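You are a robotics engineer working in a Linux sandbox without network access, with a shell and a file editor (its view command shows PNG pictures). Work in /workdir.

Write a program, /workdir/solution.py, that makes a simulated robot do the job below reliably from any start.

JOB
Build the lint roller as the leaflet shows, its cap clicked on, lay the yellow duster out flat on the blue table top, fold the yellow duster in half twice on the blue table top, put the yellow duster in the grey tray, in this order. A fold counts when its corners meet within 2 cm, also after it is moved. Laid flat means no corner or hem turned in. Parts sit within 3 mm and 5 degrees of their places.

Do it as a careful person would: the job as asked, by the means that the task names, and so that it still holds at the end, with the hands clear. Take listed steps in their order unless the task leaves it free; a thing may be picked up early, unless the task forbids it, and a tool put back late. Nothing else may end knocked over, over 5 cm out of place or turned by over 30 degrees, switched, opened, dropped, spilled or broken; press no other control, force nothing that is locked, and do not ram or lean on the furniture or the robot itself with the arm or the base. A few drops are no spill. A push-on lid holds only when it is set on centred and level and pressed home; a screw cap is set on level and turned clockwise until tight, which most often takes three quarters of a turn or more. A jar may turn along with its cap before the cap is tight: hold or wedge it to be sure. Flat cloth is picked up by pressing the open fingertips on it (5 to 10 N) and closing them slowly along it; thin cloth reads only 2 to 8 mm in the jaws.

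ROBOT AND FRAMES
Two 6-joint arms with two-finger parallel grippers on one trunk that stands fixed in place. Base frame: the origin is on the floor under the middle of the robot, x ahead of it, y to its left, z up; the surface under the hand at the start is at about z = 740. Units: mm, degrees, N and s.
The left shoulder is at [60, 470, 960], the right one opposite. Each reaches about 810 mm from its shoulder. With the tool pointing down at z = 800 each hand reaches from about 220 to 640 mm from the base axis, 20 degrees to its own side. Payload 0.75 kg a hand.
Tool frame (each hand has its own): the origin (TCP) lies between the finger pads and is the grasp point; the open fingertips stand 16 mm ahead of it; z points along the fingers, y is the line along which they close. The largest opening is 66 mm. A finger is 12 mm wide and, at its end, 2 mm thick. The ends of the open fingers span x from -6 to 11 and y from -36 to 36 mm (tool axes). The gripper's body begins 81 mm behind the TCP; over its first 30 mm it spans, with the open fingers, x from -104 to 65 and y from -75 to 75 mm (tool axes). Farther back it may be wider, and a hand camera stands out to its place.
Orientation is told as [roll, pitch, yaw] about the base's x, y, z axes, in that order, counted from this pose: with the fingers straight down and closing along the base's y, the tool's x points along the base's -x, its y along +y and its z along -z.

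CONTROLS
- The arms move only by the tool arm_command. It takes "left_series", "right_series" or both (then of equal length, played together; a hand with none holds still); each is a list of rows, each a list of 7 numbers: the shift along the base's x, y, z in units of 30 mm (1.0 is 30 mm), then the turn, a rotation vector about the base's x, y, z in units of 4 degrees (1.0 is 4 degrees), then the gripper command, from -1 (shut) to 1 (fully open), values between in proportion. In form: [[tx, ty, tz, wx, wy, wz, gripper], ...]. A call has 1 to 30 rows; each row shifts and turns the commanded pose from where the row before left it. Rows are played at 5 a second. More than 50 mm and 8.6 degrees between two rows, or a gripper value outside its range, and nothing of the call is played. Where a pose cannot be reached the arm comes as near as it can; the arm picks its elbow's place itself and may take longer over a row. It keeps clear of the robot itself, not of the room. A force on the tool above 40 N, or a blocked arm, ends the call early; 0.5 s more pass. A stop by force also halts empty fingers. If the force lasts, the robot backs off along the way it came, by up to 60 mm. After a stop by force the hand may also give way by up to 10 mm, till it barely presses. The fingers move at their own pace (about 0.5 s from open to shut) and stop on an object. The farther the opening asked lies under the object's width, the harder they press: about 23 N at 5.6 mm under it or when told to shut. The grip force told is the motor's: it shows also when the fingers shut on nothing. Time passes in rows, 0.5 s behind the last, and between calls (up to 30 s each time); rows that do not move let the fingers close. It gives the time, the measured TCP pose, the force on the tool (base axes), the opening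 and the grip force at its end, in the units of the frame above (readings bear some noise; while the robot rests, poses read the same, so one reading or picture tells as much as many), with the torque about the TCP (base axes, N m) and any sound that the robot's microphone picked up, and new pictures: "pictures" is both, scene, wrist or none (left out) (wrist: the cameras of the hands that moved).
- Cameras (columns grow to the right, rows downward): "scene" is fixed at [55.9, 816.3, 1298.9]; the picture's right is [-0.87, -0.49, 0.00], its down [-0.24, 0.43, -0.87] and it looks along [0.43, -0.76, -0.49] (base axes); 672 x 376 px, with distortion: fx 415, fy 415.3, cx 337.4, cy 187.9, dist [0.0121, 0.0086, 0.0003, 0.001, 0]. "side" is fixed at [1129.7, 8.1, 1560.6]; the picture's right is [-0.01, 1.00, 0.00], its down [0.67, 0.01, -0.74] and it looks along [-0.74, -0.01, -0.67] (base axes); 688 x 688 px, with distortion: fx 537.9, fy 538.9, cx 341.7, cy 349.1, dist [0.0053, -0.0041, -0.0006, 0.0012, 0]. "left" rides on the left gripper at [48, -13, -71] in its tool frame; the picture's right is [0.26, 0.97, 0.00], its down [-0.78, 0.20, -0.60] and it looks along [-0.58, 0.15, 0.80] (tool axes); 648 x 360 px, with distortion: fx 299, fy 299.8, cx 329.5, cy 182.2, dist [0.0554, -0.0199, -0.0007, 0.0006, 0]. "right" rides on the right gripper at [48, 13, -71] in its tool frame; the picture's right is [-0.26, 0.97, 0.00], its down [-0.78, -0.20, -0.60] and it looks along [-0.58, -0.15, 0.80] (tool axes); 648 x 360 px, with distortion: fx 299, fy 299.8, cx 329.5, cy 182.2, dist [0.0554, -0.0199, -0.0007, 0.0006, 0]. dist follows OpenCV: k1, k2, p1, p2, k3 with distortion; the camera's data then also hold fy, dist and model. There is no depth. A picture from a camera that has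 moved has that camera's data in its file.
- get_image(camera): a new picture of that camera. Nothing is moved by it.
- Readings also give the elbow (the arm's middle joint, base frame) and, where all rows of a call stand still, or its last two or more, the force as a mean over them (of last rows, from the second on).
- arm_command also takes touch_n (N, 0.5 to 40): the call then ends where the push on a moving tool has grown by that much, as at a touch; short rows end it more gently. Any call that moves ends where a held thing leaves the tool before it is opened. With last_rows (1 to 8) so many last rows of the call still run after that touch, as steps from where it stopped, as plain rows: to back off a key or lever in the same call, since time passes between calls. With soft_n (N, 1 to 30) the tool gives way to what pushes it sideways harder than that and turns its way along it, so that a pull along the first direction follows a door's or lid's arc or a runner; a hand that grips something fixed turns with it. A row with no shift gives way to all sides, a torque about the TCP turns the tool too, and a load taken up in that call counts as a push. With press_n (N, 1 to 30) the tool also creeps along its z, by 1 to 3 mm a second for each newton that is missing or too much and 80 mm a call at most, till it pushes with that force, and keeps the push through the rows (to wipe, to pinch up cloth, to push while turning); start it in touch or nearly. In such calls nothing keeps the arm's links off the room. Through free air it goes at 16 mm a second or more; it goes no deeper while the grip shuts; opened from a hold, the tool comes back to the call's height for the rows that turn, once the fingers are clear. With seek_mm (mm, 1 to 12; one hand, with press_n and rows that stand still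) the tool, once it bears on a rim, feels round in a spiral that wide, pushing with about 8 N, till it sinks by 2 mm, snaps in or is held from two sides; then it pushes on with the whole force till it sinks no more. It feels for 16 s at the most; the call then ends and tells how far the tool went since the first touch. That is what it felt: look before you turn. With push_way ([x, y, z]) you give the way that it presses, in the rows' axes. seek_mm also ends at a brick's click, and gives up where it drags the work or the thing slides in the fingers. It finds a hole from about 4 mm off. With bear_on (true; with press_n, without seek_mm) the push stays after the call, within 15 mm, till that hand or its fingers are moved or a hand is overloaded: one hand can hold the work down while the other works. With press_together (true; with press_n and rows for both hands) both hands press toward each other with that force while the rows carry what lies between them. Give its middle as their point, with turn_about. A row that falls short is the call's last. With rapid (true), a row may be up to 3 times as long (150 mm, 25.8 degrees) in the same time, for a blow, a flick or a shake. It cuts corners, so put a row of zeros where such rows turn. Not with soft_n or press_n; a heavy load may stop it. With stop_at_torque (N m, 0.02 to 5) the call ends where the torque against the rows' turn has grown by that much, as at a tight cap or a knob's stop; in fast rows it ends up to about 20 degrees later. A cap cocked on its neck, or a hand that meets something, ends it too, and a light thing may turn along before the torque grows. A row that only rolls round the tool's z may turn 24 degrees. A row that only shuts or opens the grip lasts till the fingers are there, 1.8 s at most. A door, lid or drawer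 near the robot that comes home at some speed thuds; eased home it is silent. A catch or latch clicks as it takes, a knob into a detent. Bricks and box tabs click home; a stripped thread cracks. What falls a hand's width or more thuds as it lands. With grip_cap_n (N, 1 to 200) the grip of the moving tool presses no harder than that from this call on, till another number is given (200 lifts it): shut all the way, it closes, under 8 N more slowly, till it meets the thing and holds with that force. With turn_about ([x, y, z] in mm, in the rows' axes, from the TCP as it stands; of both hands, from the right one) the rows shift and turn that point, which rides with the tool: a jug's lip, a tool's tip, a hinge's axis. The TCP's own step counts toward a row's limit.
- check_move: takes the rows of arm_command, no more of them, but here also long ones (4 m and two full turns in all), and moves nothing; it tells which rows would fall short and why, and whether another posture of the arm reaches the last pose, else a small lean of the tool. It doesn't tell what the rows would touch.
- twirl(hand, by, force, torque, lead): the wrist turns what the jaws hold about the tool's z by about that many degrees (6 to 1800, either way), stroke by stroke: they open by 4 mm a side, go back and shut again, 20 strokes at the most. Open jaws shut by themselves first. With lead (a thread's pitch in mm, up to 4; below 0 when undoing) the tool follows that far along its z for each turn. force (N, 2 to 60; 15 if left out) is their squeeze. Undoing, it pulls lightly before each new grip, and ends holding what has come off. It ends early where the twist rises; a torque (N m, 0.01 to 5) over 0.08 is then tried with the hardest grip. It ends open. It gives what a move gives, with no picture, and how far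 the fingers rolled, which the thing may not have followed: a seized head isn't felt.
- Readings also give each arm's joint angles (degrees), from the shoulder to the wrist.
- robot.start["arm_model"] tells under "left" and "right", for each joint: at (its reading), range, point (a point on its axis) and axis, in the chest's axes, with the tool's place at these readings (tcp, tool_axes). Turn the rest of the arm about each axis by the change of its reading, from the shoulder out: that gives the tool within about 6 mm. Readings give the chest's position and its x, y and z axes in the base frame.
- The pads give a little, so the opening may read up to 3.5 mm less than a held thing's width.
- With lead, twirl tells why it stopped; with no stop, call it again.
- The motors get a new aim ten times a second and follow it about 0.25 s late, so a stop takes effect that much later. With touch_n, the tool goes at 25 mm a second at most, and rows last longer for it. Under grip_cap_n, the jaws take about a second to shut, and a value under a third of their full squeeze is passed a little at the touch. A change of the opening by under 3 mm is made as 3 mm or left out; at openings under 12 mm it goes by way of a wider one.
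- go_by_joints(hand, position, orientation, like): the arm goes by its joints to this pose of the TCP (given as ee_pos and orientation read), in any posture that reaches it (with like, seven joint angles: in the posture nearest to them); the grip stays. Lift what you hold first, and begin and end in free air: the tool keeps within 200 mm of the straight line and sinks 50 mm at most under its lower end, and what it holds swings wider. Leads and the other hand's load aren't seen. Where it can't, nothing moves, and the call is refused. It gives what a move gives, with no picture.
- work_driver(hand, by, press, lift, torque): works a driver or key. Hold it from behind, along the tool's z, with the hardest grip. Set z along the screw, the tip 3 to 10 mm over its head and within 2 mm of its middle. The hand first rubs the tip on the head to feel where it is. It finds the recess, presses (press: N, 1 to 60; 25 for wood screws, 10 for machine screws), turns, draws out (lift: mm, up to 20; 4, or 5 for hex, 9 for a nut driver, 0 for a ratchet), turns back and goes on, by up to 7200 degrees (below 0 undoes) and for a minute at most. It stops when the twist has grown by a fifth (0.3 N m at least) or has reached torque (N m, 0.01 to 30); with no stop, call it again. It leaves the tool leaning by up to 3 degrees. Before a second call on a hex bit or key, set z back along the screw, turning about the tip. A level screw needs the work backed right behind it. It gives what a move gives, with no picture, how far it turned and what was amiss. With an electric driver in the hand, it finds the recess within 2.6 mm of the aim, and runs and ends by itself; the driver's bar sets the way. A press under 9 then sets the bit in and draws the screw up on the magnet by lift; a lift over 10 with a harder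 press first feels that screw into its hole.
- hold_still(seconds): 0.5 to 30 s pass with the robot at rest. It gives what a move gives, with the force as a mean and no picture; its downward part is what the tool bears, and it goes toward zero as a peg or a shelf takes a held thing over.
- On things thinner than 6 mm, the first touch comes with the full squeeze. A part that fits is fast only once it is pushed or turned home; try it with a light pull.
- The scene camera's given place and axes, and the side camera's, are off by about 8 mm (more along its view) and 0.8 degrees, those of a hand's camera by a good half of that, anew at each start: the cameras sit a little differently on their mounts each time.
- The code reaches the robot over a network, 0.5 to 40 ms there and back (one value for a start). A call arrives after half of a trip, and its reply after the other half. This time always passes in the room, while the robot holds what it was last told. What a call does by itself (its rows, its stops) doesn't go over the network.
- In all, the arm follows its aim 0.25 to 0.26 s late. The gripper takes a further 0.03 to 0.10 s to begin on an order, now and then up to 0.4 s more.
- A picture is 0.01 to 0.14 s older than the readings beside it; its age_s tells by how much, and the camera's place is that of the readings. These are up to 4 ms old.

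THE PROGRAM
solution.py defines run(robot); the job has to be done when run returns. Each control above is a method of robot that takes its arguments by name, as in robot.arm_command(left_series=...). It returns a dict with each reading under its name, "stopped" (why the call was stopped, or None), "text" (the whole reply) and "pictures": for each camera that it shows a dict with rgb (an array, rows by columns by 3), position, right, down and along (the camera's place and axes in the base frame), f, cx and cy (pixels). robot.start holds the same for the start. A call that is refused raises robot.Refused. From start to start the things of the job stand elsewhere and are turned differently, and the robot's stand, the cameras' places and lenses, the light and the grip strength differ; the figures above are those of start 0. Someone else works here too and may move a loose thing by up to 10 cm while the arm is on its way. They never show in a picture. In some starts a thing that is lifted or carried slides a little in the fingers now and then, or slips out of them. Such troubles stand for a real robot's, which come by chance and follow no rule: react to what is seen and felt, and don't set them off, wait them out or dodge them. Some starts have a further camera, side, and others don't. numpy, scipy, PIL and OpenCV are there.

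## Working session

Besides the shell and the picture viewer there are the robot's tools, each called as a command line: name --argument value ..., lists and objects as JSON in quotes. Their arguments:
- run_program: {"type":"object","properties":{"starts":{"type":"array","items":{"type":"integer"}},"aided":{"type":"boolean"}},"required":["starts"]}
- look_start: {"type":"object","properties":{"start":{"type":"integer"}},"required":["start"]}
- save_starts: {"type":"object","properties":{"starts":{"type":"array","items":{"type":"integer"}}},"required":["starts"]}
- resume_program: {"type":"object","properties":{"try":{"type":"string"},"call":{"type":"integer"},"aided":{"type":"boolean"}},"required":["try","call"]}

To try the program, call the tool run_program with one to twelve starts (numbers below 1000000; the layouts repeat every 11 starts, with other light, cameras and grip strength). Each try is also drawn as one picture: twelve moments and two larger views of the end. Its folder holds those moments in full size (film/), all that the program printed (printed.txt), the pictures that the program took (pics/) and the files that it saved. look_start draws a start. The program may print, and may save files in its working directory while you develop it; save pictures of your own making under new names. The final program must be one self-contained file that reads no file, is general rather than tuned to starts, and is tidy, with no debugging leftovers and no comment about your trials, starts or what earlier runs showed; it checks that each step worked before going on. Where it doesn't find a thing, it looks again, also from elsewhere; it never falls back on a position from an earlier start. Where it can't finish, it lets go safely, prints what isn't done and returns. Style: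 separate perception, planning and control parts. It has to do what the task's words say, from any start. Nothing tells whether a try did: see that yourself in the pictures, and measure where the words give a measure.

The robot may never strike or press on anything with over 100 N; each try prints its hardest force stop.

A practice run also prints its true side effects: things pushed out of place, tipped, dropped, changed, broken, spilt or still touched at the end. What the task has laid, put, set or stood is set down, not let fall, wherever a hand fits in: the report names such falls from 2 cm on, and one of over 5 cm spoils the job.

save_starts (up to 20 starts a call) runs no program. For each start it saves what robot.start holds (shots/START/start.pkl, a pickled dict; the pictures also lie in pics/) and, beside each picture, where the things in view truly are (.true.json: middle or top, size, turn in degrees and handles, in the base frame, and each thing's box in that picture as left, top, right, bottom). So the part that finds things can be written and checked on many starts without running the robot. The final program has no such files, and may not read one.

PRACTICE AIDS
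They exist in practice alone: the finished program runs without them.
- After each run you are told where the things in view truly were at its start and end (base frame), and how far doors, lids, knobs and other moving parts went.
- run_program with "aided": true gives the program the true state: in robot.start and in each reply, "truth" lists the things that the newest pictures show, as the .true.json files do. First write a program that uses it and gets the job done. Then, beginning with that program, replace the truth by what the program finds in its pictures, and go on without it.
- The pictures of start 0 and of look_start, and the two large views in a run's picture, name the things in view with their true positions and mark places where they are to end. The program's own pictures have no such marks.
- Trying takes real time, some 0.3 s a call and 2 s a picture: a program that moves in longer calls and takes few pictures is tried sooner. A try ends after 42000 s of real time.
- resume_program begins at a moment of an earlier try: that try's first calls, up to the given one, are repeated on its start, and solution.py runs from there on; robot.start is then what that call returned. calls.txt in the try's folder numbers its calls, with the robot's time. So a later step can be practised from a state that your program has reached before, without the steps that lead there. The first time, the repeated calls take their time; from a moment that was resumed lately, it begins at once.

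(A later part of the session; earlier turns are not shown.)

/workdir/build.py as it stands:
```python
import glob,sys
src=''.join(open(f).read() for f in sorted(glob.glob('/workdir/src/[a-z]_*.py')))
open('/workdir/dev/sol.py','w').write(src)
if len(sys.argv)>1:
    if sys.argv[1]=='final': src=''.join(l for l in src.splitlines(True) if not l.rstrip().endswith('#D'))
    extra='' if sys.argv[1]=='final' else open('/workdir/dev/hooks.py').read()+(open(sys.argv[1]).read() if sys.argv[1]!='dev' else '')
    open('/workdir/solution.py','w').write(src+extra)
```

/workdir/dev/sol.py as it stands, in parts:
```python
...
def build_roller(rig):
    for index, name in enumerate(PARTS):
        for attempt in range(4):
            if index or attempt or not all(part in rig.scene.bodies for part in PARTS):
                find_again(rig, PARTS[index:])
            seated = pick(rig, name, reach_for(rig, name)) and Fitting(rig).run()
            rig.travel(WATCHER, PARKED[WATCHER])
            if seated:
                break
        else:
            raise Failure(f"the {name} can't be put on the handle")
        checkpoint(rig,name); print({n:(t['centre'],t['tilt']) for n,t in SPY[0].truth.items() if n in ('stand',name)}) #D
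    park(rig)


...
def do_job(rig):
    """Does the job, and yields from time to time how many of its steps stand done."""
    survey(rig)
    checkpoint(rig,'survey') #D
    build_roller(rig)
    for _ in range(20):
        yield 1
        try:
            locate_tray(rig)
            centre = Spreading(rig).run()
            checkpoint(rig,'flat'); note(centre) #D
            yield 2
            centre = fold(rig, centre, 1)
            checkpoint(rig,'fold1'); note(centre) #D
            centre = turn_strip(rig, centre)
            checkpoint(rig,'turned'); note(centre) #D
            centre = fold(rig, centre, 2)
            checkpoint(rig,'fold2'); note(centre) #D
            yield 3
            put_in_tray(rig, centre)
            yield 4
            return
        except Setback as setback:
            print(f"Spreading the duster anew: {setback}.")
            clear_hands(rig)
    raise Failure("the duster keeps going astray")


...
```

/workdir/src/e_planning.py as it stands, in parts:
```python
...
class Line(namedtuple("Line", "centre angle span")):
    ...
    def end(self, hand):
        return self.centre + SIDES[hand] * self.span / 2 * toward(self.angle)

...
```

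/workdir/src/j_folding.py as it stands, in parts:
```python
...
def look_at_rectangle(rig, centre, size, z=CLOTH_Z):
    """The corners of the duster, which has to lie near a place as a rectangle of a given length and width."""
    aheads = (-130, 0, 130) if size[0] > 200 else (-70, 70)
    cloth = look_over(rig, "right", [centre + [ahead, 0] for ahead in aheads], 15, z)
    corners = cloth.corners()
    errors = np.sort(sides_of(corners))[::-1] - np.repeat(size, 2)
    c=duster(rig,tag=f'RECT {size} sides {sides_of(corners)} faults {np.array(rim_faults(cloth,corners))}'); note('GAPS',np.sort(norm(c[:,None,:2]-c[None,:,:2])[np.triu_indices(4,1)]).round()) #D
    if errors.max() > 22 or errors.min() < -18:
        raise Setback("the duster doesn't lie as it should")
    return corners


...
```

```bash
cd /workdir; sed -i 's/errors.min() < -18/errors.min() < -13/' src/j_folding.py; python3 build.py final; python3 dev/names.py -u; awk 'length>120{print NR": "length}' solution.py | wc -l; awk 'length>132{print NR": "$0}' solution.py; sed -n '120,625p' solution.py
```

```text
unused local side finger_blocks
unused local place outline
unused local side find_line
unused local width blocks
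unused local azimuth plan_pinch
unused local picked plan_lead
unused local axes scooping
unused local along grip_line
unused local way landing_line
unused local across can_fold_strip
unused local miss can_fold_strip
unused local lines pinwheel
unused local side pinwheel
unused local first play
unused local more touch_down
unused local places unload
unused local stop_for both
unused local nearer lay_flat
unused local way see_far_edge
unused local across see_far_edge
unused local seen see_far_edge
unused local flaps fold
unused local stops fold
unused local stops turn_strip
unused local starts sweep_off
unused local ahead sweep_off
unused local turn turn_packet
unused ['cache', 'radius_of', 'run']
unused methods ['on_level']
37
1333:     return [tips_at(start.to_world(TIPS) + at_height((first - opening) * 0.58 * inward, 0), step_tilt(layers, inward, opening) @ axes)
    return Pose(np.asarray(point, float) - axes @ TIPS, axes)


def distance_to_segment(points, a, b):
    share = np.clip((points - a) @ (b - a) / max((b - a) @ (b - a), 1e-9), 0, 1)
    return norm(points - a - share[..., None] * (b - a))


class Arm:
    """The kinematics of one arm, with the calibration of its joints and its camera."""

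    UPPER = np.array([60.0, 0.0, 300.0])
    FOREARM, HAND = 300.0, 199.75
    LIMITS = np.array([[-170, -98, 22, -120, 15, -168], [170, 66, 170, 120, 121, 168]])
    LINK_TO_TOOL = np.array([[0.0, 0, 1], [0, 1, 0], [-1, 0, 0]])

    def __init__(self, hand):
        self.hand = hand
        self.side = side = 1 if hand == "right" else -1
        self.shoulder = np.array([60.0, -470.0 * side, 960.0])
        self.offsets = np.zeros(6)
        along = unit([-0.5766, -0.1527 * side, 0.8026])
        right = unit(np.cross([0, 0, side], along) * side * -1)
        self.mount = Pose(np.array([48.1, 12.7 * side, -71.4]),
                          np.column_stack([right, np.cross(along, right), along]))

    def links(self, q):
        """The elbow, the wrist and the tool's pose at the joint angles q."""
        waist = rot([0, 0, self.side * q[0]])
        elbow = self.shoulder + waist @ rot([0, q[1], 0]) @ self.UPPER
        forearm = waist @ rot([0, q[1] + q[2] - 90, 0])
        wrist = elbow + self.FOREARM * forearm[:, 0]
        axes = (forearm @ rot([self.side * q[3], 0, 0]) @ rot([0, q[4], 0])
                @ rot([self.side * q[5], 0, 0]) @ self.LINK_TO_TOOL)
        return elbow, wrist, Pose(wrist + self.HAND * axes[:, 2], axes)

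    def pose(self, q):
        return self.links(q)[2]

    def joints(self, pose):
        """The joint angles for a tool pose, with the arm stretched where it is too far."""
        span = pose.p - self.HAND * pose.R[:, 2] - self.shoulder
        upper = norm(self.UPPER)
        length = np.clip(norm(span), 20, upper + self.FOREARM - 1e-6)
        rise = np.degrees(np.arcsin(unit(span)[2]))
        at_shoulder, at_wrist = (np.degrees(np.arccos((a * a + length ** 2 - b * b) / (2 * a * length)))
                                 for a, b in ((upper, self.FOREARM), (self.FOREARM, upper)))
        lift = np.degrees(np.arctan2(self.UPPER[2], self.UPPER[0])) - rise - at_shoulder
        dip = at_wrist - rise
        m = (rot([0, 0, heading(span)]) @ rot([0, dip, 0])).T @ pose.R @ self.LINK_TO_TOOL.T
        return np.array([self.side * heading(span), lift, dip + 90 - lift,
                         self.side * heading([-m[2, 0], m[1, 0]]),
                         np.degrees(np.arccos(np.clip(m[0, 0], -1, 1))),
                         self.side * heading([m[0, 2], m[0, 1]])])

    def leeway(self, pose):
        """How far the joints are from their limits at a tool pose; below zero it is out of reach."""
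        q = self.joints(pose) - self.offsets
        return min((q - self.LIMITS[0]).min(), (self.LIMITS[1] - q).min())

    def at_ease(self, pose):
        """Whether a tool pose is far enough within reach for the arm's sag to do no harm."""
        return norm(pose.p - self.HAND * pose.R[:, 2] - self.shoulder) < 582 and self.joints(pose)[4] < 115

    def capsules(self, pose):
        """The arm at a tool pose as segments with radii."""
        elbow, wrist, _ = self.links(self.joints(pose))
        hand = [((0, 0, -200), (0, 0, -100), 45), ((0, -65, -90), (0, 65, -90), 32),
                ((-95, 0, -117), (-20, 0, -117), 32), ((20, 0, -86), (52, 0, -86), 22), ((0, 0, -80), (4, 0, 0), 25)]
        return [(elbow, wrist, 45)] + [(*pose.to_world([a, b]), radius) for a, b, radius in hand]

    def reading(self, reply):
        """The joint angles and the tool's pose as the motors tell them."""
        q = np.delete(np.array(reply[self.hand + "_joint angles"], float), 2)
        turn = Rotation.from_euler("xyz", reply[self.hand + "_orientation"], degrees=True)
        return q, Pose(np.array(reply[self.hand + "_ee_pos"], float), turn.as_matrix() @ TOOL_DOWN)

    def corrected(self, q, told, play=0.0):
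        """Where the tool truly is when the motors tell q and the pose told."""
        return self.pose(q + self.offsets + play) @ self.pose(q).inverse() @ told

    def outward(self, point):
        return heading(np.asarray(point)[:2] - self.shoulder[:2])


# A finger's cross sections in the tool frame: z, the span in x, the span in y beyond the opening.
FINGER_SECTIONS = [(15.4, (-0.9, 8.7), (0, 2.2)), (-30, (-19, 21), (3, 22)), (-40, (-28, 31), (3, 28)),
                   (-52, (-26, 29), (3, 28)), (-66, (-19, 21), (3, 27))]
# The spans of the gripper's rail, back plate, bracket, front block, motor and wrist in the tool frame.
GRIPPER_BOXES = [((-17, 17), (-75, 75), (-100, -76)), ((-35, 33), (-75, 75), (-101, -98)),
                 ((-38, -20), (-13, 13), (-135, -87)), ((-115, -58), (-24, 24), (-138, -97)),
                 ((-35, 15), (-22, 22), (-135, -100)), ((-33, 33), (-33, 33), (-225, -135))]


def finger_blocks(opening):
    """The corners of the convex pieces of both fingers, in the tool frame."""
    return [np.array([[x, side * (opening / 2 + y), z] for z, xs, ys in pair for x in xs for y in ys])
            for side in (-1, 1) for pair in zip(FINGER_SECTIONS, FINGER_SECTIONS[1:])]


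# The roller's parts as stacks of round or ten-sided prisms (radius, bottom, top, sides),
# with the further circles (radius, height) that show on them.
Shape = namedtuple("Shape", "prisms circles")
SHAPES = {
    "holder": Shape([(36.0, 0, 5, 0), (16.4, 5, 48.7, 0)], []),
    "handle": Shape([(10.9, 48.7, 97.2, 0), (28.0, 97.2, 101.2, 0), (5.0, 101.2, 210.5, 0)], [(3.4, 213.4)]),
    "ring": Shape([(16.35, 0.6, 11.55, 0)], [(5.7, 12)]),
    "drum": Shape([(18.15, 0, 88, 10)], [(5.2, 88)]),
    "roll": Shape([(23.5, 0, 100, 0)], [(19.7, 100)]),
    "cap": Shape([(22.0, 0.3, 3, 0), (10.5, 3, 17.2, 0)], []),
    "cover": Shape([(27.2, 0, 125, 0)], []),
}
SHAPES["stand"] = Shape(SHAPES["holder"].prisms + SHAPES["handle"].prisms, SHAPES["handle"].circles)
PARTS = ("ring", "drum", "roll", "cap", "cover")

# A body's pose has its origin in the middle of its foot and its z along its axis.
Body = namedtuple("Body", "name pose")


def height_of(name):
    return SHAPES[name].prisms[-1][2]


def radius_of(name):
    return max(prism[0] for prism in SHAPES[name].prisms)


# ======================================================================================
# Perception: pictures, outlines and calibration
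# ======================================================================================

def soft(value, low, high):
    """A ramp from 0 at low to 1 at high."""
    return np.clip((value - low) / (high - low), 0, 1).astype(np.float32)


def crispness(image):
    """How strong the edges come out in a picture for its sharpness and brightness; 1 is usual."""
    grey, near = image.mean(2), np.ones((7, 7), np.uint8)
    slope = np.hypot(*np.gradient(grey))
    contrast = cv2.morphologyEx(grey, cv2.MORPH_GRADIENT, near)
    on_edges = (contrast > 35) & (slope >= 0.9 * cv2.dilate(slope, near))
    if on_edges.sum() < 50:
        return 1.0
    return float(np.clip(np.median(slope[on_edges] / contrast[on_edges]) * np.median(grey[grey > 75]) / 58, 0.55, 1.0))


class View:
    """A picture of a hand's camera, with the arm's readings at that moment."""

    def __init__(self, arm, picture, reply):
        self.arm = arm
        self.q, self.told = arm.reading(reply)
        self.opening = reply[arm.hand + "_grip_width"]
        self.play = np.zeros(6)
        self.rgb = np.asarray(picture["rgb"])
        self.smooth = cv2.GaussianBlur(self.rgb.astype(np.float32), (0, 0), 0.6)
        self.matrix = np.array([[picture["f"], 0, picture["cx"]],
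                                [0, picture.get("fy", picture["f"]), picture["cy"]], [0, 0, 1.0]])
        self.distortion = np.array(picture.get("dist", np.zeros(5)), float)
        self.crispness = crispness(self.smooth)
        self.refresh()

    def refresh(self):
        """Take the arm's newest calibration over."""
        self.tool = self.arm.corrected(self.q, self.told, self.play)
        self.camera = self.tool @ self.arm.mount
        self.free = np.zeros(self.rgb.shape[:2], bool)
        self.free[4:-3, 3:-3] = True
        self.mask_fingers(self.tool, self.opening)

    def mask(self, blocks):
        """Leave out the pixels that convex blocks cover."""
        mask = np.zeros(self.free.shape, np.uint8)
        for block in blocks:
            ahead = block[self.camera.to_local(block)[:, 2] > 5]
            if len(ahead) >= 3:
                corners = np.clip(self.project(ahead), -4e3, 4e3)
                cv2.fillConvexPoly(mask, cv2.convexHull(corners.astype(np.int32)), 1)
        self.free &= cv2.dilate(mask, np.ones((7, 7), np.uint8)) == 0

    def mask_fingers(self, tool, opening):
        self.mask([tool.to_world(block) for block in finger_blocks(opening)])

    def project(self, points, camera=None):
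        local = (camera or self.camera).to_local(points)
        depth = np.maximum(local[..., 2], 1e-2)
        x, y = local[..., 0] / depth, local[..., 1] / depth
        k1, k2, p1, p2, k3 = self.distortion
        r2 = np.minimum(x * x + y * y, 1.8)
        gain = 1 + r2 * (k1 + r2 * (k2 + r2 * k3))
        xy = np.clip(x * y, -1, 1)
        u = x * gain + 2 * p1 * xy + p2 * (r2 + 2 * np.minimum(x * x, 2))
        v = y * gain + 2 * p2 * xy + p1 * (r2 + 2 * np.minimum(y * y, 2))
        return np.stack([u, v], -1) * np.diag(self.matrix)[:2] + self.matrix[:2, 2]

    def rays(self, pixels):
        flat = cv2.undistortPoints(np.asarray(pixels, float).reshape(-1, 1, 2), self.matrix, self.distortion)
        return unit(np.column_stack([flat.reshape(-1, 2), np.ones(len(flat))]) @ self.camera.R.T)

    def on_level(self, pixels, z):
        """Where the pixels' rays meet the level z."""
        rays = self.rays(pixels)
        return self.camera.p + rays * ((z - self.camera.p[2]) / np.minimum(rays[:, 2], -0.05))[:, None]

    def sample(self, image, pixels):
        """The image's values at the pixels (rows by columns by 2), zero outside."""
        pixels = np.clip(pixels, -50, 2000).astype(np.float32)
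        return cv2.remap(image, pixels[..., 0], pixels[..., 1], cv2.INTER_LINEAR)

    def shows(self, pixels):
        column, row = np.clip(np.round(pixels), 0, np.array(self.free.shape[::-1]) - 1).astype(int).T
        return self.free[row, column].T

    @property
    def colours(self):
        """How well each pixel fits each of the colours of the job, from 0 to 1."""
        if not hasattr(self, "_colours"):
            red, green, blue = np.moveaxis(np.log(self.smooth + 8), 2, 0)
            light, cool = (red + green + blue) / 3, blue - red
            table = self.free & (cool > 0.15) & (blue > green + 0.05) & (light > 3.9)
            if table.sum() > 2000:
                # Under a blue cast, grey things look bluish too, but less so than the table.
                table &= cool > np.percentile(cool[table], 88) - 0.16
                light, cool = light - np.median(light[table]), cool - np.median(cool[table])
            else:
                light, cool = light - 4.85, cool - 0.4
            plain = soft(np.abs(red - green), 0.3, 0.2) * soft(np.abs(blue - green), 0.4, 0.25)
            self._colours = {
                "table": soft(cool, -0.28, -0.16) * soft(blue - green, 0.0, 0.06) * soft(light, -0.95, -0.7),
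                "dark": soft(light, -0.24, -0.48),
                "grey": plain * soft(cool, -0.08, -0.2) * soft(light, -0.5, -0.25),
                "white": plain * soft(cool, -0.15, -0.28) * soft(light, -0.05, 0.2),
                "teal": soft(green - red, 0.35, 0.55) * soft(blue - green, 0.2, 0.08),
                "orange": soft(red - green, 0.22, 0.34) * soft(green - blue, 0.2, 0.35) * soft(light, -1.1, -0.7),
                "yellow": soft(red + green - 2 * blue, 0.35, 0.85) * soft(light, -2.0, -1.6),
                "lit": soft(light, -0.75, -0.55),
            }
        return self._colours

    def edges(self, pixels, normals, reach, plain):
        """The best edge along each normal: its pixel, and its strength from 0 to 1.

        Where plain is set, the surface behind the normal is even, so the first edge from there counts most.
        """
        steps = np.arange(-reach - 1, reach + 1.01, 0.5)
        line = pixels[:, None] + steps[None, :, None] * normals[:, None]
        along = (normals[:, ::-1] * [-1, 1])[:, None]
        profile = sum(self.sample(self.smooth, line + k * along) for k in (-1, 0, 1)) / 3
        slope = norm(profile[:, 2:] - profile[:, :-2])
        before, here, after = slope[:, :-2], slope[:, 1:-1], slope[:, 2:]
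        merit = np.sqrt(here) * (here >= before) * (here >= after) * np.exp(-0.78 * (steps[2:-2] / reach) ** 2)
        passed = np.maximum.accumulate(np.pad(slope, ((0, 0), (4, 0)))[:, :merit.shape[1]], 1)
        best = np.arange(len(pixels)), (merit / (1 + plain[:, None] * (passed / 15) ** 2)).argmax(1)
        a, b, c = before[best], here[best], after[best]
        offset = steps[2:-2][best[1]] + 0.5 * np.clip(0.5 * (a - c) / np.minimum(a - 2 * b + c, -1e-6), -1, 1)
        return pixels + offset[:, None] * normals, soft(b / self.crispness, 4, 16) * (merit[best] > 0)


# Model points (in the frame of their owner) and the edges that were found for them.
Match = namedtuple("Match", "points pixels normals weights")


def match_edges(view, pose, points, tangents, reach, camera=None):
    pixels = view.project(pose.to_world(points), camera)
    normals = unit(view.project(pose.to_world(points + 0.1 * tangents), camera) - pixels)[:, ::-1] * [1, -1]
    if not len(points):
        return Match(points, pixels, normals, np.zeros(0))
    found, weights = view.edges(pixels, normals, reach, (np.abs(tangents[:, 2]) > 0.99) & (norm(points[:, :2]) > 12))
    return Match(points, found, normals, weights)


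def misfit(view, pose, match, camera=None):
    """How far the model's points lie from their edges, in pixels."""
    return np.sum((view.project(pose.to_world(match.points), camera) - match.pixels) * match.normals, 1)


def calibrate_mount(view):
    """Find where the camera sits on the hand from the straight edges of the open fingers."""
    points, tangents = [], []
    for side in (-1, 1):
        def corner(x, y, z):
            return np.array([x, side * (view.opening / 2 + y), z])
        for a, b, share in ((corner(-0.9, 0, 15.4), corner(8.7, 0, 15.4), np.linspace(0.15, 0.85, 10)),
                            (corner(-0.9, 0, 15.4), corner(-17.2, 4.4, -30), np.linspace(0.03, 0.8, 25)),
                            (corner(8.7, 2.2, 15.4), corner(18.0, 21.4, -30), np.linspace(0.03, 0.8, 25))):
            points.append(a + share[:, None] * (b - a))
            tangents.append(np.tile(unit(b - a), (len(share), 1)))
    points, tangents = np.vstack(points), np.vstack(tangents)
    tool, nominal = Pose(np.zeros(3), np.eye(3)), Arm(view.arm.hand).mount
    value = view.smooth.max(2)
    dark = cv2.morphologyEx((value < 0.42 * np.median(value[:100])).astype(np.uint8), cv2.MORPH_OPEN, np.ones((3, 3)))
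    distance = np.minimum(sum(cv2.distanceTransform(m, cv2.DIST_L2, 3) for m in (dark, 1 - dark)), 10)
    shifts = np.mgrid[-14:15:1.5, -12:13:1.5, -14:15:2.0].reshape(3, -1).T
    pixels = view.project(points[None] - shifts[:, None], nominal)
    start = nominal.shifted(shifts[view.sample(10 - distance, pixels).mean(1).argmax()])
    step, spread = nominal.step_to(start), np.array([4, 4, 4, 0.3, 0.3, 0.3])
    for reach in (8, 5, 3, 2):
        match = match_edges(view, tool, points, tangents, reach, nominal.nudged(step))
        step = least_squares(lambda s: np.r_[match.weights * misfit(view, tool, match, nominal.nudged(s)),
                                             0.3 * s / spread], step, loss="cauchy", f_scale=reach / 3).x
    fits = np.abs(misfit(view, tool, match, nominal.nudged(step))) < 0.7
    if np.mean(fits * match.weights) < 0.6:
        return False
    view.arm.mount = nominal.nudged(step)
    view.refresh()
    return True


def hidden_by(body, eye, points):
    """Which of the points the body hides from the eye."""
    origin = body.pose.to_local(eye)
    ray = body.pose.to_local(points) - origin
    ray[:, 2] += 1e-9
    a, b = np.sum(ray[:, :2] ** 2, 1) + 1e-12, ray[:, :2] @ origin[:2]
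    hidden = np.zeros(len(points), bool)
    for radius, bottom, top, sides in SHAPES[body.name].prisms:
        square = b * b - a * (origin[:2] @ origin[:2] - (radius - (0.9 if sides else 0.3)) ** 2)
        root = np.sqrt(np.maximum(square, 0))
        ends = (np.array([[bottom + 0.2], [top - 0.2]]) - origin[2]) / ray[:, 2]
        enter = np.maximum.reduce([(-b - root) / a, ends.min(0), np.zeros_like(a)])
        leave = np.minimum.reduce([(-b + root) / a, ends.max(0), np.ones_like(a)])
        hidden |= (square > 0) & (leave > enter)
    return hidden


def outline(view, body, others=(), flats=False):
    """The visible points of a body's outline and their tangents, in the body's frame.

    With flats, a ten-sided prism is known to have flats that face the body's y axis.
    """
    shape, eye = SHAPES[body.name], body.pose.to_local(view.camera.p)
    points, tangents = [], []
    rims = [(r, h, sides) for r, *ends, sides in shape.prisms for h in ends if r > 6 or h == ends[0]]
    for radius, height, sides in rims + [(r, h, 0) for r, h in shape.circles]:
        count = int(np.clip(600 * radius / norm(eye - height * UP), 12, 90))
        angle = (np.arange(count) + 0.5) * 360 / count
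        facing = (angle // 36 + 0.5) * 36 if sides and flats else angle
        if sides and flats:
            radius = 0.97 * radius / np.cos(np.radians(angle - facing))
        points.append(np.column_stack([*(radius * toward(angle)), np.full(count, height)]))
        tangents.append(np.column_stack([*toward(facing + 90), np.zeros(count)]))
    for radius, bottom, top, sides in shape.prisms:
        if top - bottom > 8 and norm(eye[:2]) > 1.2 * radius:
            heights = np.linspace(bottom + 2, top - 2, int((top - bottom) / 3))
            for side in (-1, 1):
                angle = heading(eye) + side * np.degrees(np.arccos(radius / norm(eye[:2])))
                place = 1.02 * radius * toward(round(angle / 36) * 36) if sides and flats else radius * toward(angle)
                points.append(np.array([at_height(place, h) for h in heights]))
                tangents.append(np.tile(-side * UP, (len(heights), 1)))
    points, tangents = np.vstack(points), np.vstack(tangents)
    world = body.pose.to_world(points)
    seen = view.shows(view.project(world))
    for other in (body, *others):
        seen &= ~hidden_by(other, view.camera.p, world)
    return points[seen], tangents[seen]


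def swollen(points, by):
    """A body's points, moved away from its axis."""
    return points + by * unit(points * [1, 1, 0])


def match_body(view, body, reach, others=(), flats=False, swell=0.0):
    points, tangents = outline(view, body, others, flats)
    return match_edges(view, body.pose, swollen(points, swell), tangents, reach)._replace(points=points)


# A fitted body, the share of its outline that was found, and the edges that were matched.
Fit = namedtuple("Fit", "body quality match")


def fit_body(view, body, spread, reach=6, others=(), flats=False, pivot=0.0, start=np.zeros(6), swell=0.01):
    """Fit a body's pose to the edges in a view.

    spread tells how far it may be off (shifts and turns in its own axes, about the point at the
    height pivot on its axis) and swell how far its radius may be; start is a first guess of the step.
    """
    lift = Pose(pivot * UP, np.eye(3))
    centre, spread, step = body.pose @ lift, np.r_[spread, swell], np.r_[start, 0.0]

    def moved(step):
        return centre.nudged(step[:6]) @ lift.inverse()

    def errors(step):
        return misfit(view, moved(step), match._replace(points=swollen(match.points, step[6])))

    for width in np.maximum(reach * np.array([1, 0.7, 0.45, 0, 0]), 2.0):
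        match = match_body(view, Body(body.name, moved(step)), width, others, flats, step[6])
        if len(match.points) < 12:
            return Fit(body, 0.0, match)
        for _ in range(3):
            error = errors(step)
            slope = np.column_stack([(errors(step + 0.01 * e) - error) / 0.01 for e in np.eye(7)])
            weight = match.weights / (1 + (3.5 * error / width) ** 2) / (0.6 * width) ** 2
            step = step - np.linalg.solve(slope.T @ (weight[:, None] * slope) + np.diag(spread ** -2.0),
                                          slope.T @ (weight * error) + step / spread ** 2)
    slack = 0.6 + 150 / norm(moved(step).to_world(match.points) - view.camera.p).mean()
    found = match.weights * (np.abs(errors(step)) < min(slack, 1.6))
    return Fit(Body(body.name, moved(step)), float(found.mean()), match)


# What shows around a standing thing's axis at the height of its plainest face:
# rings (inner radius, outer radius) with the colour that is there, or with "-" isn't.
LOOKS = {
    "stand": (101.2, [(11, 25, "teal"), (32, 37, "-teal")]),
    "ring": (12, [(8, 14, "dark"), (21, 27, "-dark"), (21, 27, "table")]),
    "drum": (88, [(0, 3.5, "dark"), (8, 15, "grey"), (8, 15, "-dark")]),
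    "roll": (100, [(0, 17, "dark"), (20.8, 22.6, "white")]),
    "cap": (6, [(0, 19, "teal"), (27, 32, "-teal"), (27, 32, "table")]),
    "cover": (125, [(0, 24, "orange"), (30, 34, "-orange")]),
}


def level_grid(low, high, z, pitch):
    """Points on a level, pitch apart: rows along x, columns along y."""
    xs, ys = (np.arange(a, b, pitch) for a, b in zip(low, high))
    return np.stack([*np.meshgrid(xs, ys, indexing="ij"), np.full((len(xs), len(ys)), z)], -1)


def find_standing(view, name, low, high, spread):
    """The fits of the best places, within a rectangle, at which the thing may stand."""
    height, rings = LOOKS[name]
    grid = level_grid(np.subtract(low, 40), np.add(high, 40), TABLE_Z + height, 1.5)
    pixels = view.project(grid)
    seen = view.sample(view.free.astype(np.float32), pixels)
    radius = 1.5 * norm(np.moveaxis(np.mgrid[-25:26, -25:26], 0, -1))
    score = np.ones(seen.shape, np.float32)
    for inner, outer, colour in rings:
        kernel = ((radius >= inner) & (radius <= outer)).astype(np.float32)
        kernel /= kernel.sum()
        value = view.sample(view.colours[colour.lstrip("-")], pixels)
        value = 1 - value if colour[0] == "-" else value
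        cover = cv2.filter2D(seen, -1, kernel, borderType=cv2.BORDER_CONSTANT)
        share = cv2.filter2D(value * seen, -1, kernel, borderType=cv2.BORDER_CONSTANT) / np.maximum(cover, 0.75)
        # At the table's edge, only half of what is round a thing is table.
        score *= soft(share, 0.0, 0.45) if colour == "table" else share
    if name == "cover":
        light = view.sample(np.log(view.smooth[..., 1] + 8), pixels)
        top, rim = (((radius > a) & (radius < b)).astype(np.float32) for a, b in ((21, 26), (29, 34)))
        score *= soft(cv2.filter2D(light, -1, top / top.sum() - rim / rim.sum()), -0.3, 0.3)
    fits = []
    for _ in range(3):
        row, column = np.unravel_index(score.argmax(), score.shape)
        if score[row, column] < 0.2:
            break
        fit = fit_body(view, Body(name, upright(grid[row, column])), spread, pivot=height)
        if len(fit.match.points) >= 25:
            fits.append(fit._replace(quality=fit.quality * min(1.0, 0.4 + score[row, column])))
        cv2.circle(score, (int(column), int(row)), 14, 0, -1)
    return sorted(fits, key=lambda fit: -fit.quality)


def face_centre(body):
    return body.pose.to_world(LOOKS[body.name][0] * UP)


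def agreeing(sightings, within):
    """Of (view, fit) pairs, the best group that tells one place, one fit a view."""
    best, best_weight = [], 0.0
    for _, seed in sightings:
        group = {}
        for view, fit in sorted(sightings, key=lambda pair: pair[1].quality):
            if norm(face_centre(fit.body) - face_centre(seed.body)) < within:
                group[view] = fit
        weight = sum(fit.quality ** 3 for fit in group.values())
        if weight > best_weight:
            best, best_weight = list(group.items()), weight
    return best


def calibrate_joints(arms, sightings):
    """Solve for the joints' offsets and the places of the things that the views show.

    sightings maps a thing's name to its (view, fit) pairs. Returns the things as bodies.
    """
    views = list({view: None for pairs in sightings.values() for view, _ in pairs})
    places = {name: np.median([face_centre(fit.body)[:2] for _, fit in pairs], 0) for name, pairs in sightings.items()}
    matches = {(view, name): fit.match for name, pairs in sightings.items() for view, fit in pairs}
    index, count = {}, 0
    for key, size in [(arm, 6) for arm in arms] + [(view, 6) for view in views] + [(name, 2) for name in places]:
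        index[key], count = np.arange(count, count + size), count + size
    priors = {arm: np.array([0.6, 0.6, 0.6, 2, 2, 3]) for arm in arms}
    priors.update({view: np.array([0.1, 0.1, 0.1, 0.15, 0.15, 0.2]) for view in views})
    for tolerance in (40, 15, 6, 3, 1.5, 1, 0.7, 0.7):
        bodies = {name: Body(name, upright(xy)) for name, xy in places.items()}
        normal, gradient = 1e-6 * np.eye(count), np.zeros(count)
        for key, spread in priors.items():
            normal[index[key], index[key]] += spread ** -2.0
            gradient[index[key]] += (key.play if key in views else key.offsets) / spread ** 2
        for view in views:
            varied = [view.arm.corrected(view.q, view.told, view.play + 0.01 * e) @ view.arm.mount for e in np.eye(6)]
            for name, body in bodies.items():
                if (view, name) not in matches:
                    continue
                if tolerance <= 1:
                    matches[view, name] = match_body(view, body, 2.5, [b for b in bodies.values() if b is not body])
                match = matches[view, name]
                error = misfit(view, body.pose, match)
                by_joint = [misfit(view, body.pose, match, camera) for camera in varied]
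                by_place = [misfit(view, body.pose.shifted(0.01 * e), match) for e in np.eye(3)[:2]]
                slope = (np.column_stack(2 * by_joint + by_place) - error[:, None]) / 0.01
                weight = match.weights / (1 + (error / tolerance) ** 2) / (1 + 0.3 * tolerance) ** 2
                rows = np.r_[index[view.arm], index[view], index[name]]
                normal[np.ix_(rows, rows)] += slope.T @ (weight[:, None] * slope)
                gradient[rows] += slope.T @ (weight * error)
```

```bash
cd /workdir; for f in runs/12[23]_*/out.txt; do echo "$f: $(grep -aE 'anew|Error|Failure:|checkpoint (flat|fold1|fold2)' $f | sed -E 's/Spreading the duster anew: //; s/^\[[0-9]+\] t=[0-9]+ //; s/checkpoint //' | tr '\n' '|' | cut -c1-330)"; done | cut -c6-
```

```text
122_start100/out.txt: rt=1993 flat|rt=2588 fold1|rt=3748 fold2|the duster doesn't lie as it should.|<run_path>.Failure: dev time limit|
122_start101/out.txt: rt=2600 flat|rt=3167 fold1|rt=4098 fold2|
122_start102/out.txt: the duster's hem doesn't lie open.|the duster's hem doesn't lie open.|the duster's hem doesn't lie open.|the duster's hem doesn't lie open.|<run_path>.Failure: dev time limit|
122_start103/out.txt: <run_path>.Failure: dev time limit|
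122_start104/out.txt: the duster's hem doesn't lie open.|the duster's hem doesn't lie open.|the duster's hem doesn't lie open.|the duster's hem doesn't lie open.|<run_path>.Failure: dev time limit|
122_start105/out.txt: a tip of the duster can't be pinched.|the duster's hem doesn't lie open.|the duster's hem doesn't lie open.|<run_path>.Failure: dev time limit|
122_start106/out.txt: the duster's hem doesn't lie open.|the duster's hem doesn't lie open.|the duster's hem doesn't lie open.|rt=5054 flat|rt=5752 fold1|rt=6608 fold2|
122_start107/out.txt: rt=2578 flat|rt=3136 fold1|rt=4199 fold2|the duster doesn't lie as it should.|<run_path>.Failure: dev time limit|
122_start108/out.txt: the duster's hem doesn't lie open.|the duster's hem doesn't lie open.|rt=4255 flat|rt=4856 fold1|rt=5641 fold2|
122_start109/out.txt: <run_path>.Failure: can't find the cover standing on the table|
122_start110/out.txt: the duster's hem doesn't lie open.|the duster's hem doesn't lie open.|the duster's hem doesn't lie open.|the duster's hem doesn't lie open.|<run_path>.Failure: dev time limit|
122_start111/out.txt: <run_path>.Failure: can't find the roll standing on the table|
123_start112/out.txt: rt=2425 flat|rt=2824 fold1|rt=3814 fold2|
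123_start113/out.txt: rt=2582 flat|rt=3232 fold1|rt=4490 fold2|
123_start114/out.txt: rt=1847 flat|rt=2321 fold1|rt=3345 fold2|
123_start115/out.txt: the duster's hem doesn't lie open.|the duster's hem doesn't lie open.|the duster's hem doesn't lie open.|<run_path>.Failure: dev time limit|
123_start116/out.txt: rt=4350 flat|the duster's edges don't meet.|<run_path>.Failure: dev time limit|
123_start117/out.txt: rt=2426 flat|rt=3014 fold1|rt=4226 fold2|
123_start118/out.txt: the duster's hem doesn't lie open.|rt=3521 flat|rt=4278 fold1|rt=4963 fold2|
123_start119/out.txt: the duster's hem doesn't lie open.|the duster's hem doesn't lie open.|rt=4434 flat|rt=4998 fold1|rt=5673 fold2|
123_start120/out.txt: rt=2484 flat|rt=3091 fold1|rt=4189 fold2|
123_start121/out.txt: rt=2346 flat|rt=3006 fold1|rt=4022 fold2|
123_start122/out.txt: <run_path>.Failure: can't find the cover standing on the table|
123_start123/out.txt: the duster's hem doesn't lie open.|<run_path>.Failure: dev time limit|
```

```bash
cd /workdir; grep -avE "guide|stand |lined|pushed" runs/122_start109/out.txt | cut -c1-170 | tail -24
```

```text
[273] t=356 rt=521 across 0.84 92 [-0.5  0.   0.8 -0.  -0.8 -0. ]
[284] t=364 rt=533 ENTER cap True [ -0.9  -0.7 213.8] [ -0.3  -1.3 212.9] [ -0.    0.6 211.4] [  0.2   0.6 209.2] [ -0.1   0.9 207.4]
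[285] t=364 rt=537 along 0.53 [-0.  -0.1 -0.3  0.   0.1  0. ] 21.0
[286] t=366 rt=542 across 0.89 89 [-0.2  0.   0.9  0.1  0.4 -0. ]
  [297] push_home/click/step/shift/move/move_all/play stop: None | sound: snap
[302] t=380 rt=574 across 0.77 115 [-0.2  0.   1.1  0.1 -0.1 -0. ]
[302] t=380 rt=574 SEATED cap [ -0.2   0.  202.9] 201.8
[303] t=384 rt=577 checkpoint cap
{'cap': ([490.0, 225.0, 951.0], 0), 'stand': ([490.0, 225.0, 849.0], 0)}
[305] t=388 rt=585 grasp cover 24 -106 [   9.    20.8  136.    58.1   46.  -147.1]
[307] t=396 rt=594 sight cover 0.97 173 [ 1.5 -0.7 -0. ]
[315] t=405 rt=601 width 53.8 10.0 [-0.6  0.3 -0.1]
[315] t=405 rt=601 placing 29 0
  [317] arrive/travel/play stop: stopped in row 16 (left hand): the held thing left the tool; the commanded pose is now the measured one | sound: None
Trying again: the cover has slipped out of the fingers.
[322] t=416 rt=614 across 0.0 0 [0. 0. 0. 0. 0. 0.]
[322] t=416 rt=614 SEATED cover None 101.2
Traceback (most recent call last):
  File "solution.py", line 1922, in build_roller
    find_again(rig, PARTS[index:])
    ~~~~~~~~~~^^^^^^^^^^^^^^^^^^^^
  File "solution.py", line 1631, in find_again
    raise Failure("can't find the " + " and the ".join(sorted(missing)) + " standing on the table")
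<run_path>.Failure: can't find the cover standing on the table
```

```bash
cd /workdir; grep -E '"(cover|roll)": Hold' src_bak_*/e_planning.py | awk '{print $1,$2,$8}' | sed 's/.e_planning.py//' | paste - - | uniq -f1 | head -30; python3 - <<'F'
import glob,re,collections
res=collections.defaultdict(list)
for f in sorted(glob.glob('/workdir/runs/*/out.txt')+glob.glob('/workdir/runs/*/printed.txt')):
    name=None; t=open(f,errors='ignore').read()
    for m in re.finditer(r'grasp (\w+)|width ([\d.]+) ([\d.]+)',t):
        if m[1]: name=m[1]
        elif name in('cover','roll'):
            rest=t[m.end():]; rest=rest[:rest.find('checkpoint')]; a=re.search(r'along ([\d.]+) \[([^\]]*)\]',rest); b=re.search(r'across ([\d.]+) \d+ \[([^\]]*)\]',rest)
            slid='left the tool' in rest[:400] or (b and (float(b[1])<0.5 or float(b[2].split()[2])<-5)) or (a and float(a[2].split()[2])<-5)
            res[name,round(float(m[3])/3)*3].append((f.split('/')[3],float(m[2]),bool(slid)))
for k,v in sorted(res.items()): print(k,len(v),v[0][0],v[-1][0],'w',round(sum(x[1] for x in v)/len(v),1),[x[0] for x in v if x[2]])
F
```

```text
src_bak_020: "roll": 6,	src_bak_020: "cover": 12,
src_bak_023: "roll": 6,	src_bak_023: "cover": 12,
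src_bak_036: "roll": 6,	src_bak_036: "cover": 12,
src_bak_049: "roll": 6,	src_bak_049: "cover": 12,
src_bak_066: "roll": 6,	src_bak_066: "cover": 12,
src_bak_067: "roll": 6,	src_bak_067: "cover": 12,
src_bak_073: "roll": 6,	src_bak_073: "cover": 12,
src_bak_081: "roll": 6,	src_bak_081: "cover": 12,
src_bak_087: "roll": 6,	src_bak_087: "cover": 12,
src_bak_095: "roll": 6,	src_bak_095: "cover": 12,
src_bak_104: "roll": 6,	src_bak_104: "cover": 12,
src_bak_107: "roll": 6,	src_bak_107: "cover": 12,
src_bak_110: "roll": 6,	src_bak_110: "cover": 12,
src_bak_113: "roll": 6,	src_bak_113: "cover": 12,
src_bak_118: "roll": 6,	src_bak_118: "cover": 12,
src_bak_121: "roll": 6,	src_bak_121: "cover": 12,
src_bak_122: "roll": 6,	src_bak_122: "cover": 12,
src_bak_123: "roll": 6,	src_bak_123: "cover": 12,
src_bak_130: "roll": 6,	src_bak_130: "cover": 12,
('cover', 9) 62 017_start33 123_start121 w 53.6 ['107_start74', '122_start109']
('cover', 12) 25 017_start32 123_start123 w 53.7 ['023_start47', '036_start58', '113_start78', '123_start122']
('cover', 15) 10 010_start0 016_start30 w 53.3 []
('roll', 3) 18 023_start45 123_start120 w 45.1 ['023_start45']
('roll', 6) 75 017_start32 123_start123 w 44.9 ['036_start62', '107_start71', '113_start79', '114_start95', '122_start111', '123_start115', '123_start122', '123_start123']
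('roll', 12) 4 010_start0 012_start5 w 44.5 []
('roll', 15) 9 016_start21 016_start31 w 43.4 ['016_start29']
('roll', 18) 2 016_start20 016_start25 w 44.1 []
('roll', 21) 1 015_start0 015_start0 w 43.7 []
```

```bash
cd /workdir && wc -l src/*.py solution.py && cat build.py && grep -n "cache\|radius_of\|on_level\|\.rays\|def rays" src/*.py dev/*.py | head -40
```

```text
   244 src/a_geometry.py
   391 src/b_vision.py
   110 src/c_scene.py
   143 src/d_cloth.py
   544 src/e_planning.py
   126 src/f_control.py
    77 src/g_survey.py
   327 src/h_roller.py
   343 src/i_duster.py
   344 src/j_folding.py
  2573 solution.py
  5222 total
import glob,sys
src=''.join(open(f).read() for f in sorted(glob.glob('/workdir/src/[a-z]_*.py')))
open('/workdir/dev/sol.py','w').write(src)
if len(sys.argv)>1:
    if sys.argv[1]=='final': src=''.join(l for l in src.splitlines(True) if not l.rstrip().endswith('#D'))
    extra='' if sys.argv[1]=='final' else open('/workdir/dev/hooks.py').read()+(open(sys.argv[1]).read() if sys.argv[1]!='dev' else '')
    open('/workdir/solution.py','w').write(src+extra)
src/a_geometry.py:9:from functools import cache
src/a_geometry.py:243:def radius_of(name):
src/b_vision.py:72:    def rays(self, pixels):
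src/b_vision.py:76:    def on_level(self, pixels, z):
src/b_vision.py:78:        rays = self.rays(pixels)
dev/fit0.py:15:    def rays(s,uv):
dev/fit0.py:19:        d=s.rays(uv); return s.pos+d*((z-s.pos[2])/d[:,2])[:,None]
dev/sol.py:9:from functools import cache
dev/sol.py:243:def radius_of(name):
dev/sol.py:316:    def rays(self, pixels):
dev/sol.py:320:    def on_level(self, pixels, z):
dev/sol.py:322:        rays = self.rays(pixels)
dev/stacks.py:18:                q=v.on_level(v.project(p),grid[0,0,2])[0,:2]; cv2.circle(im,tuple(int(x) for x in ((q-mid+65)*2)[::-1]),2,(0,0,255),-1)
```

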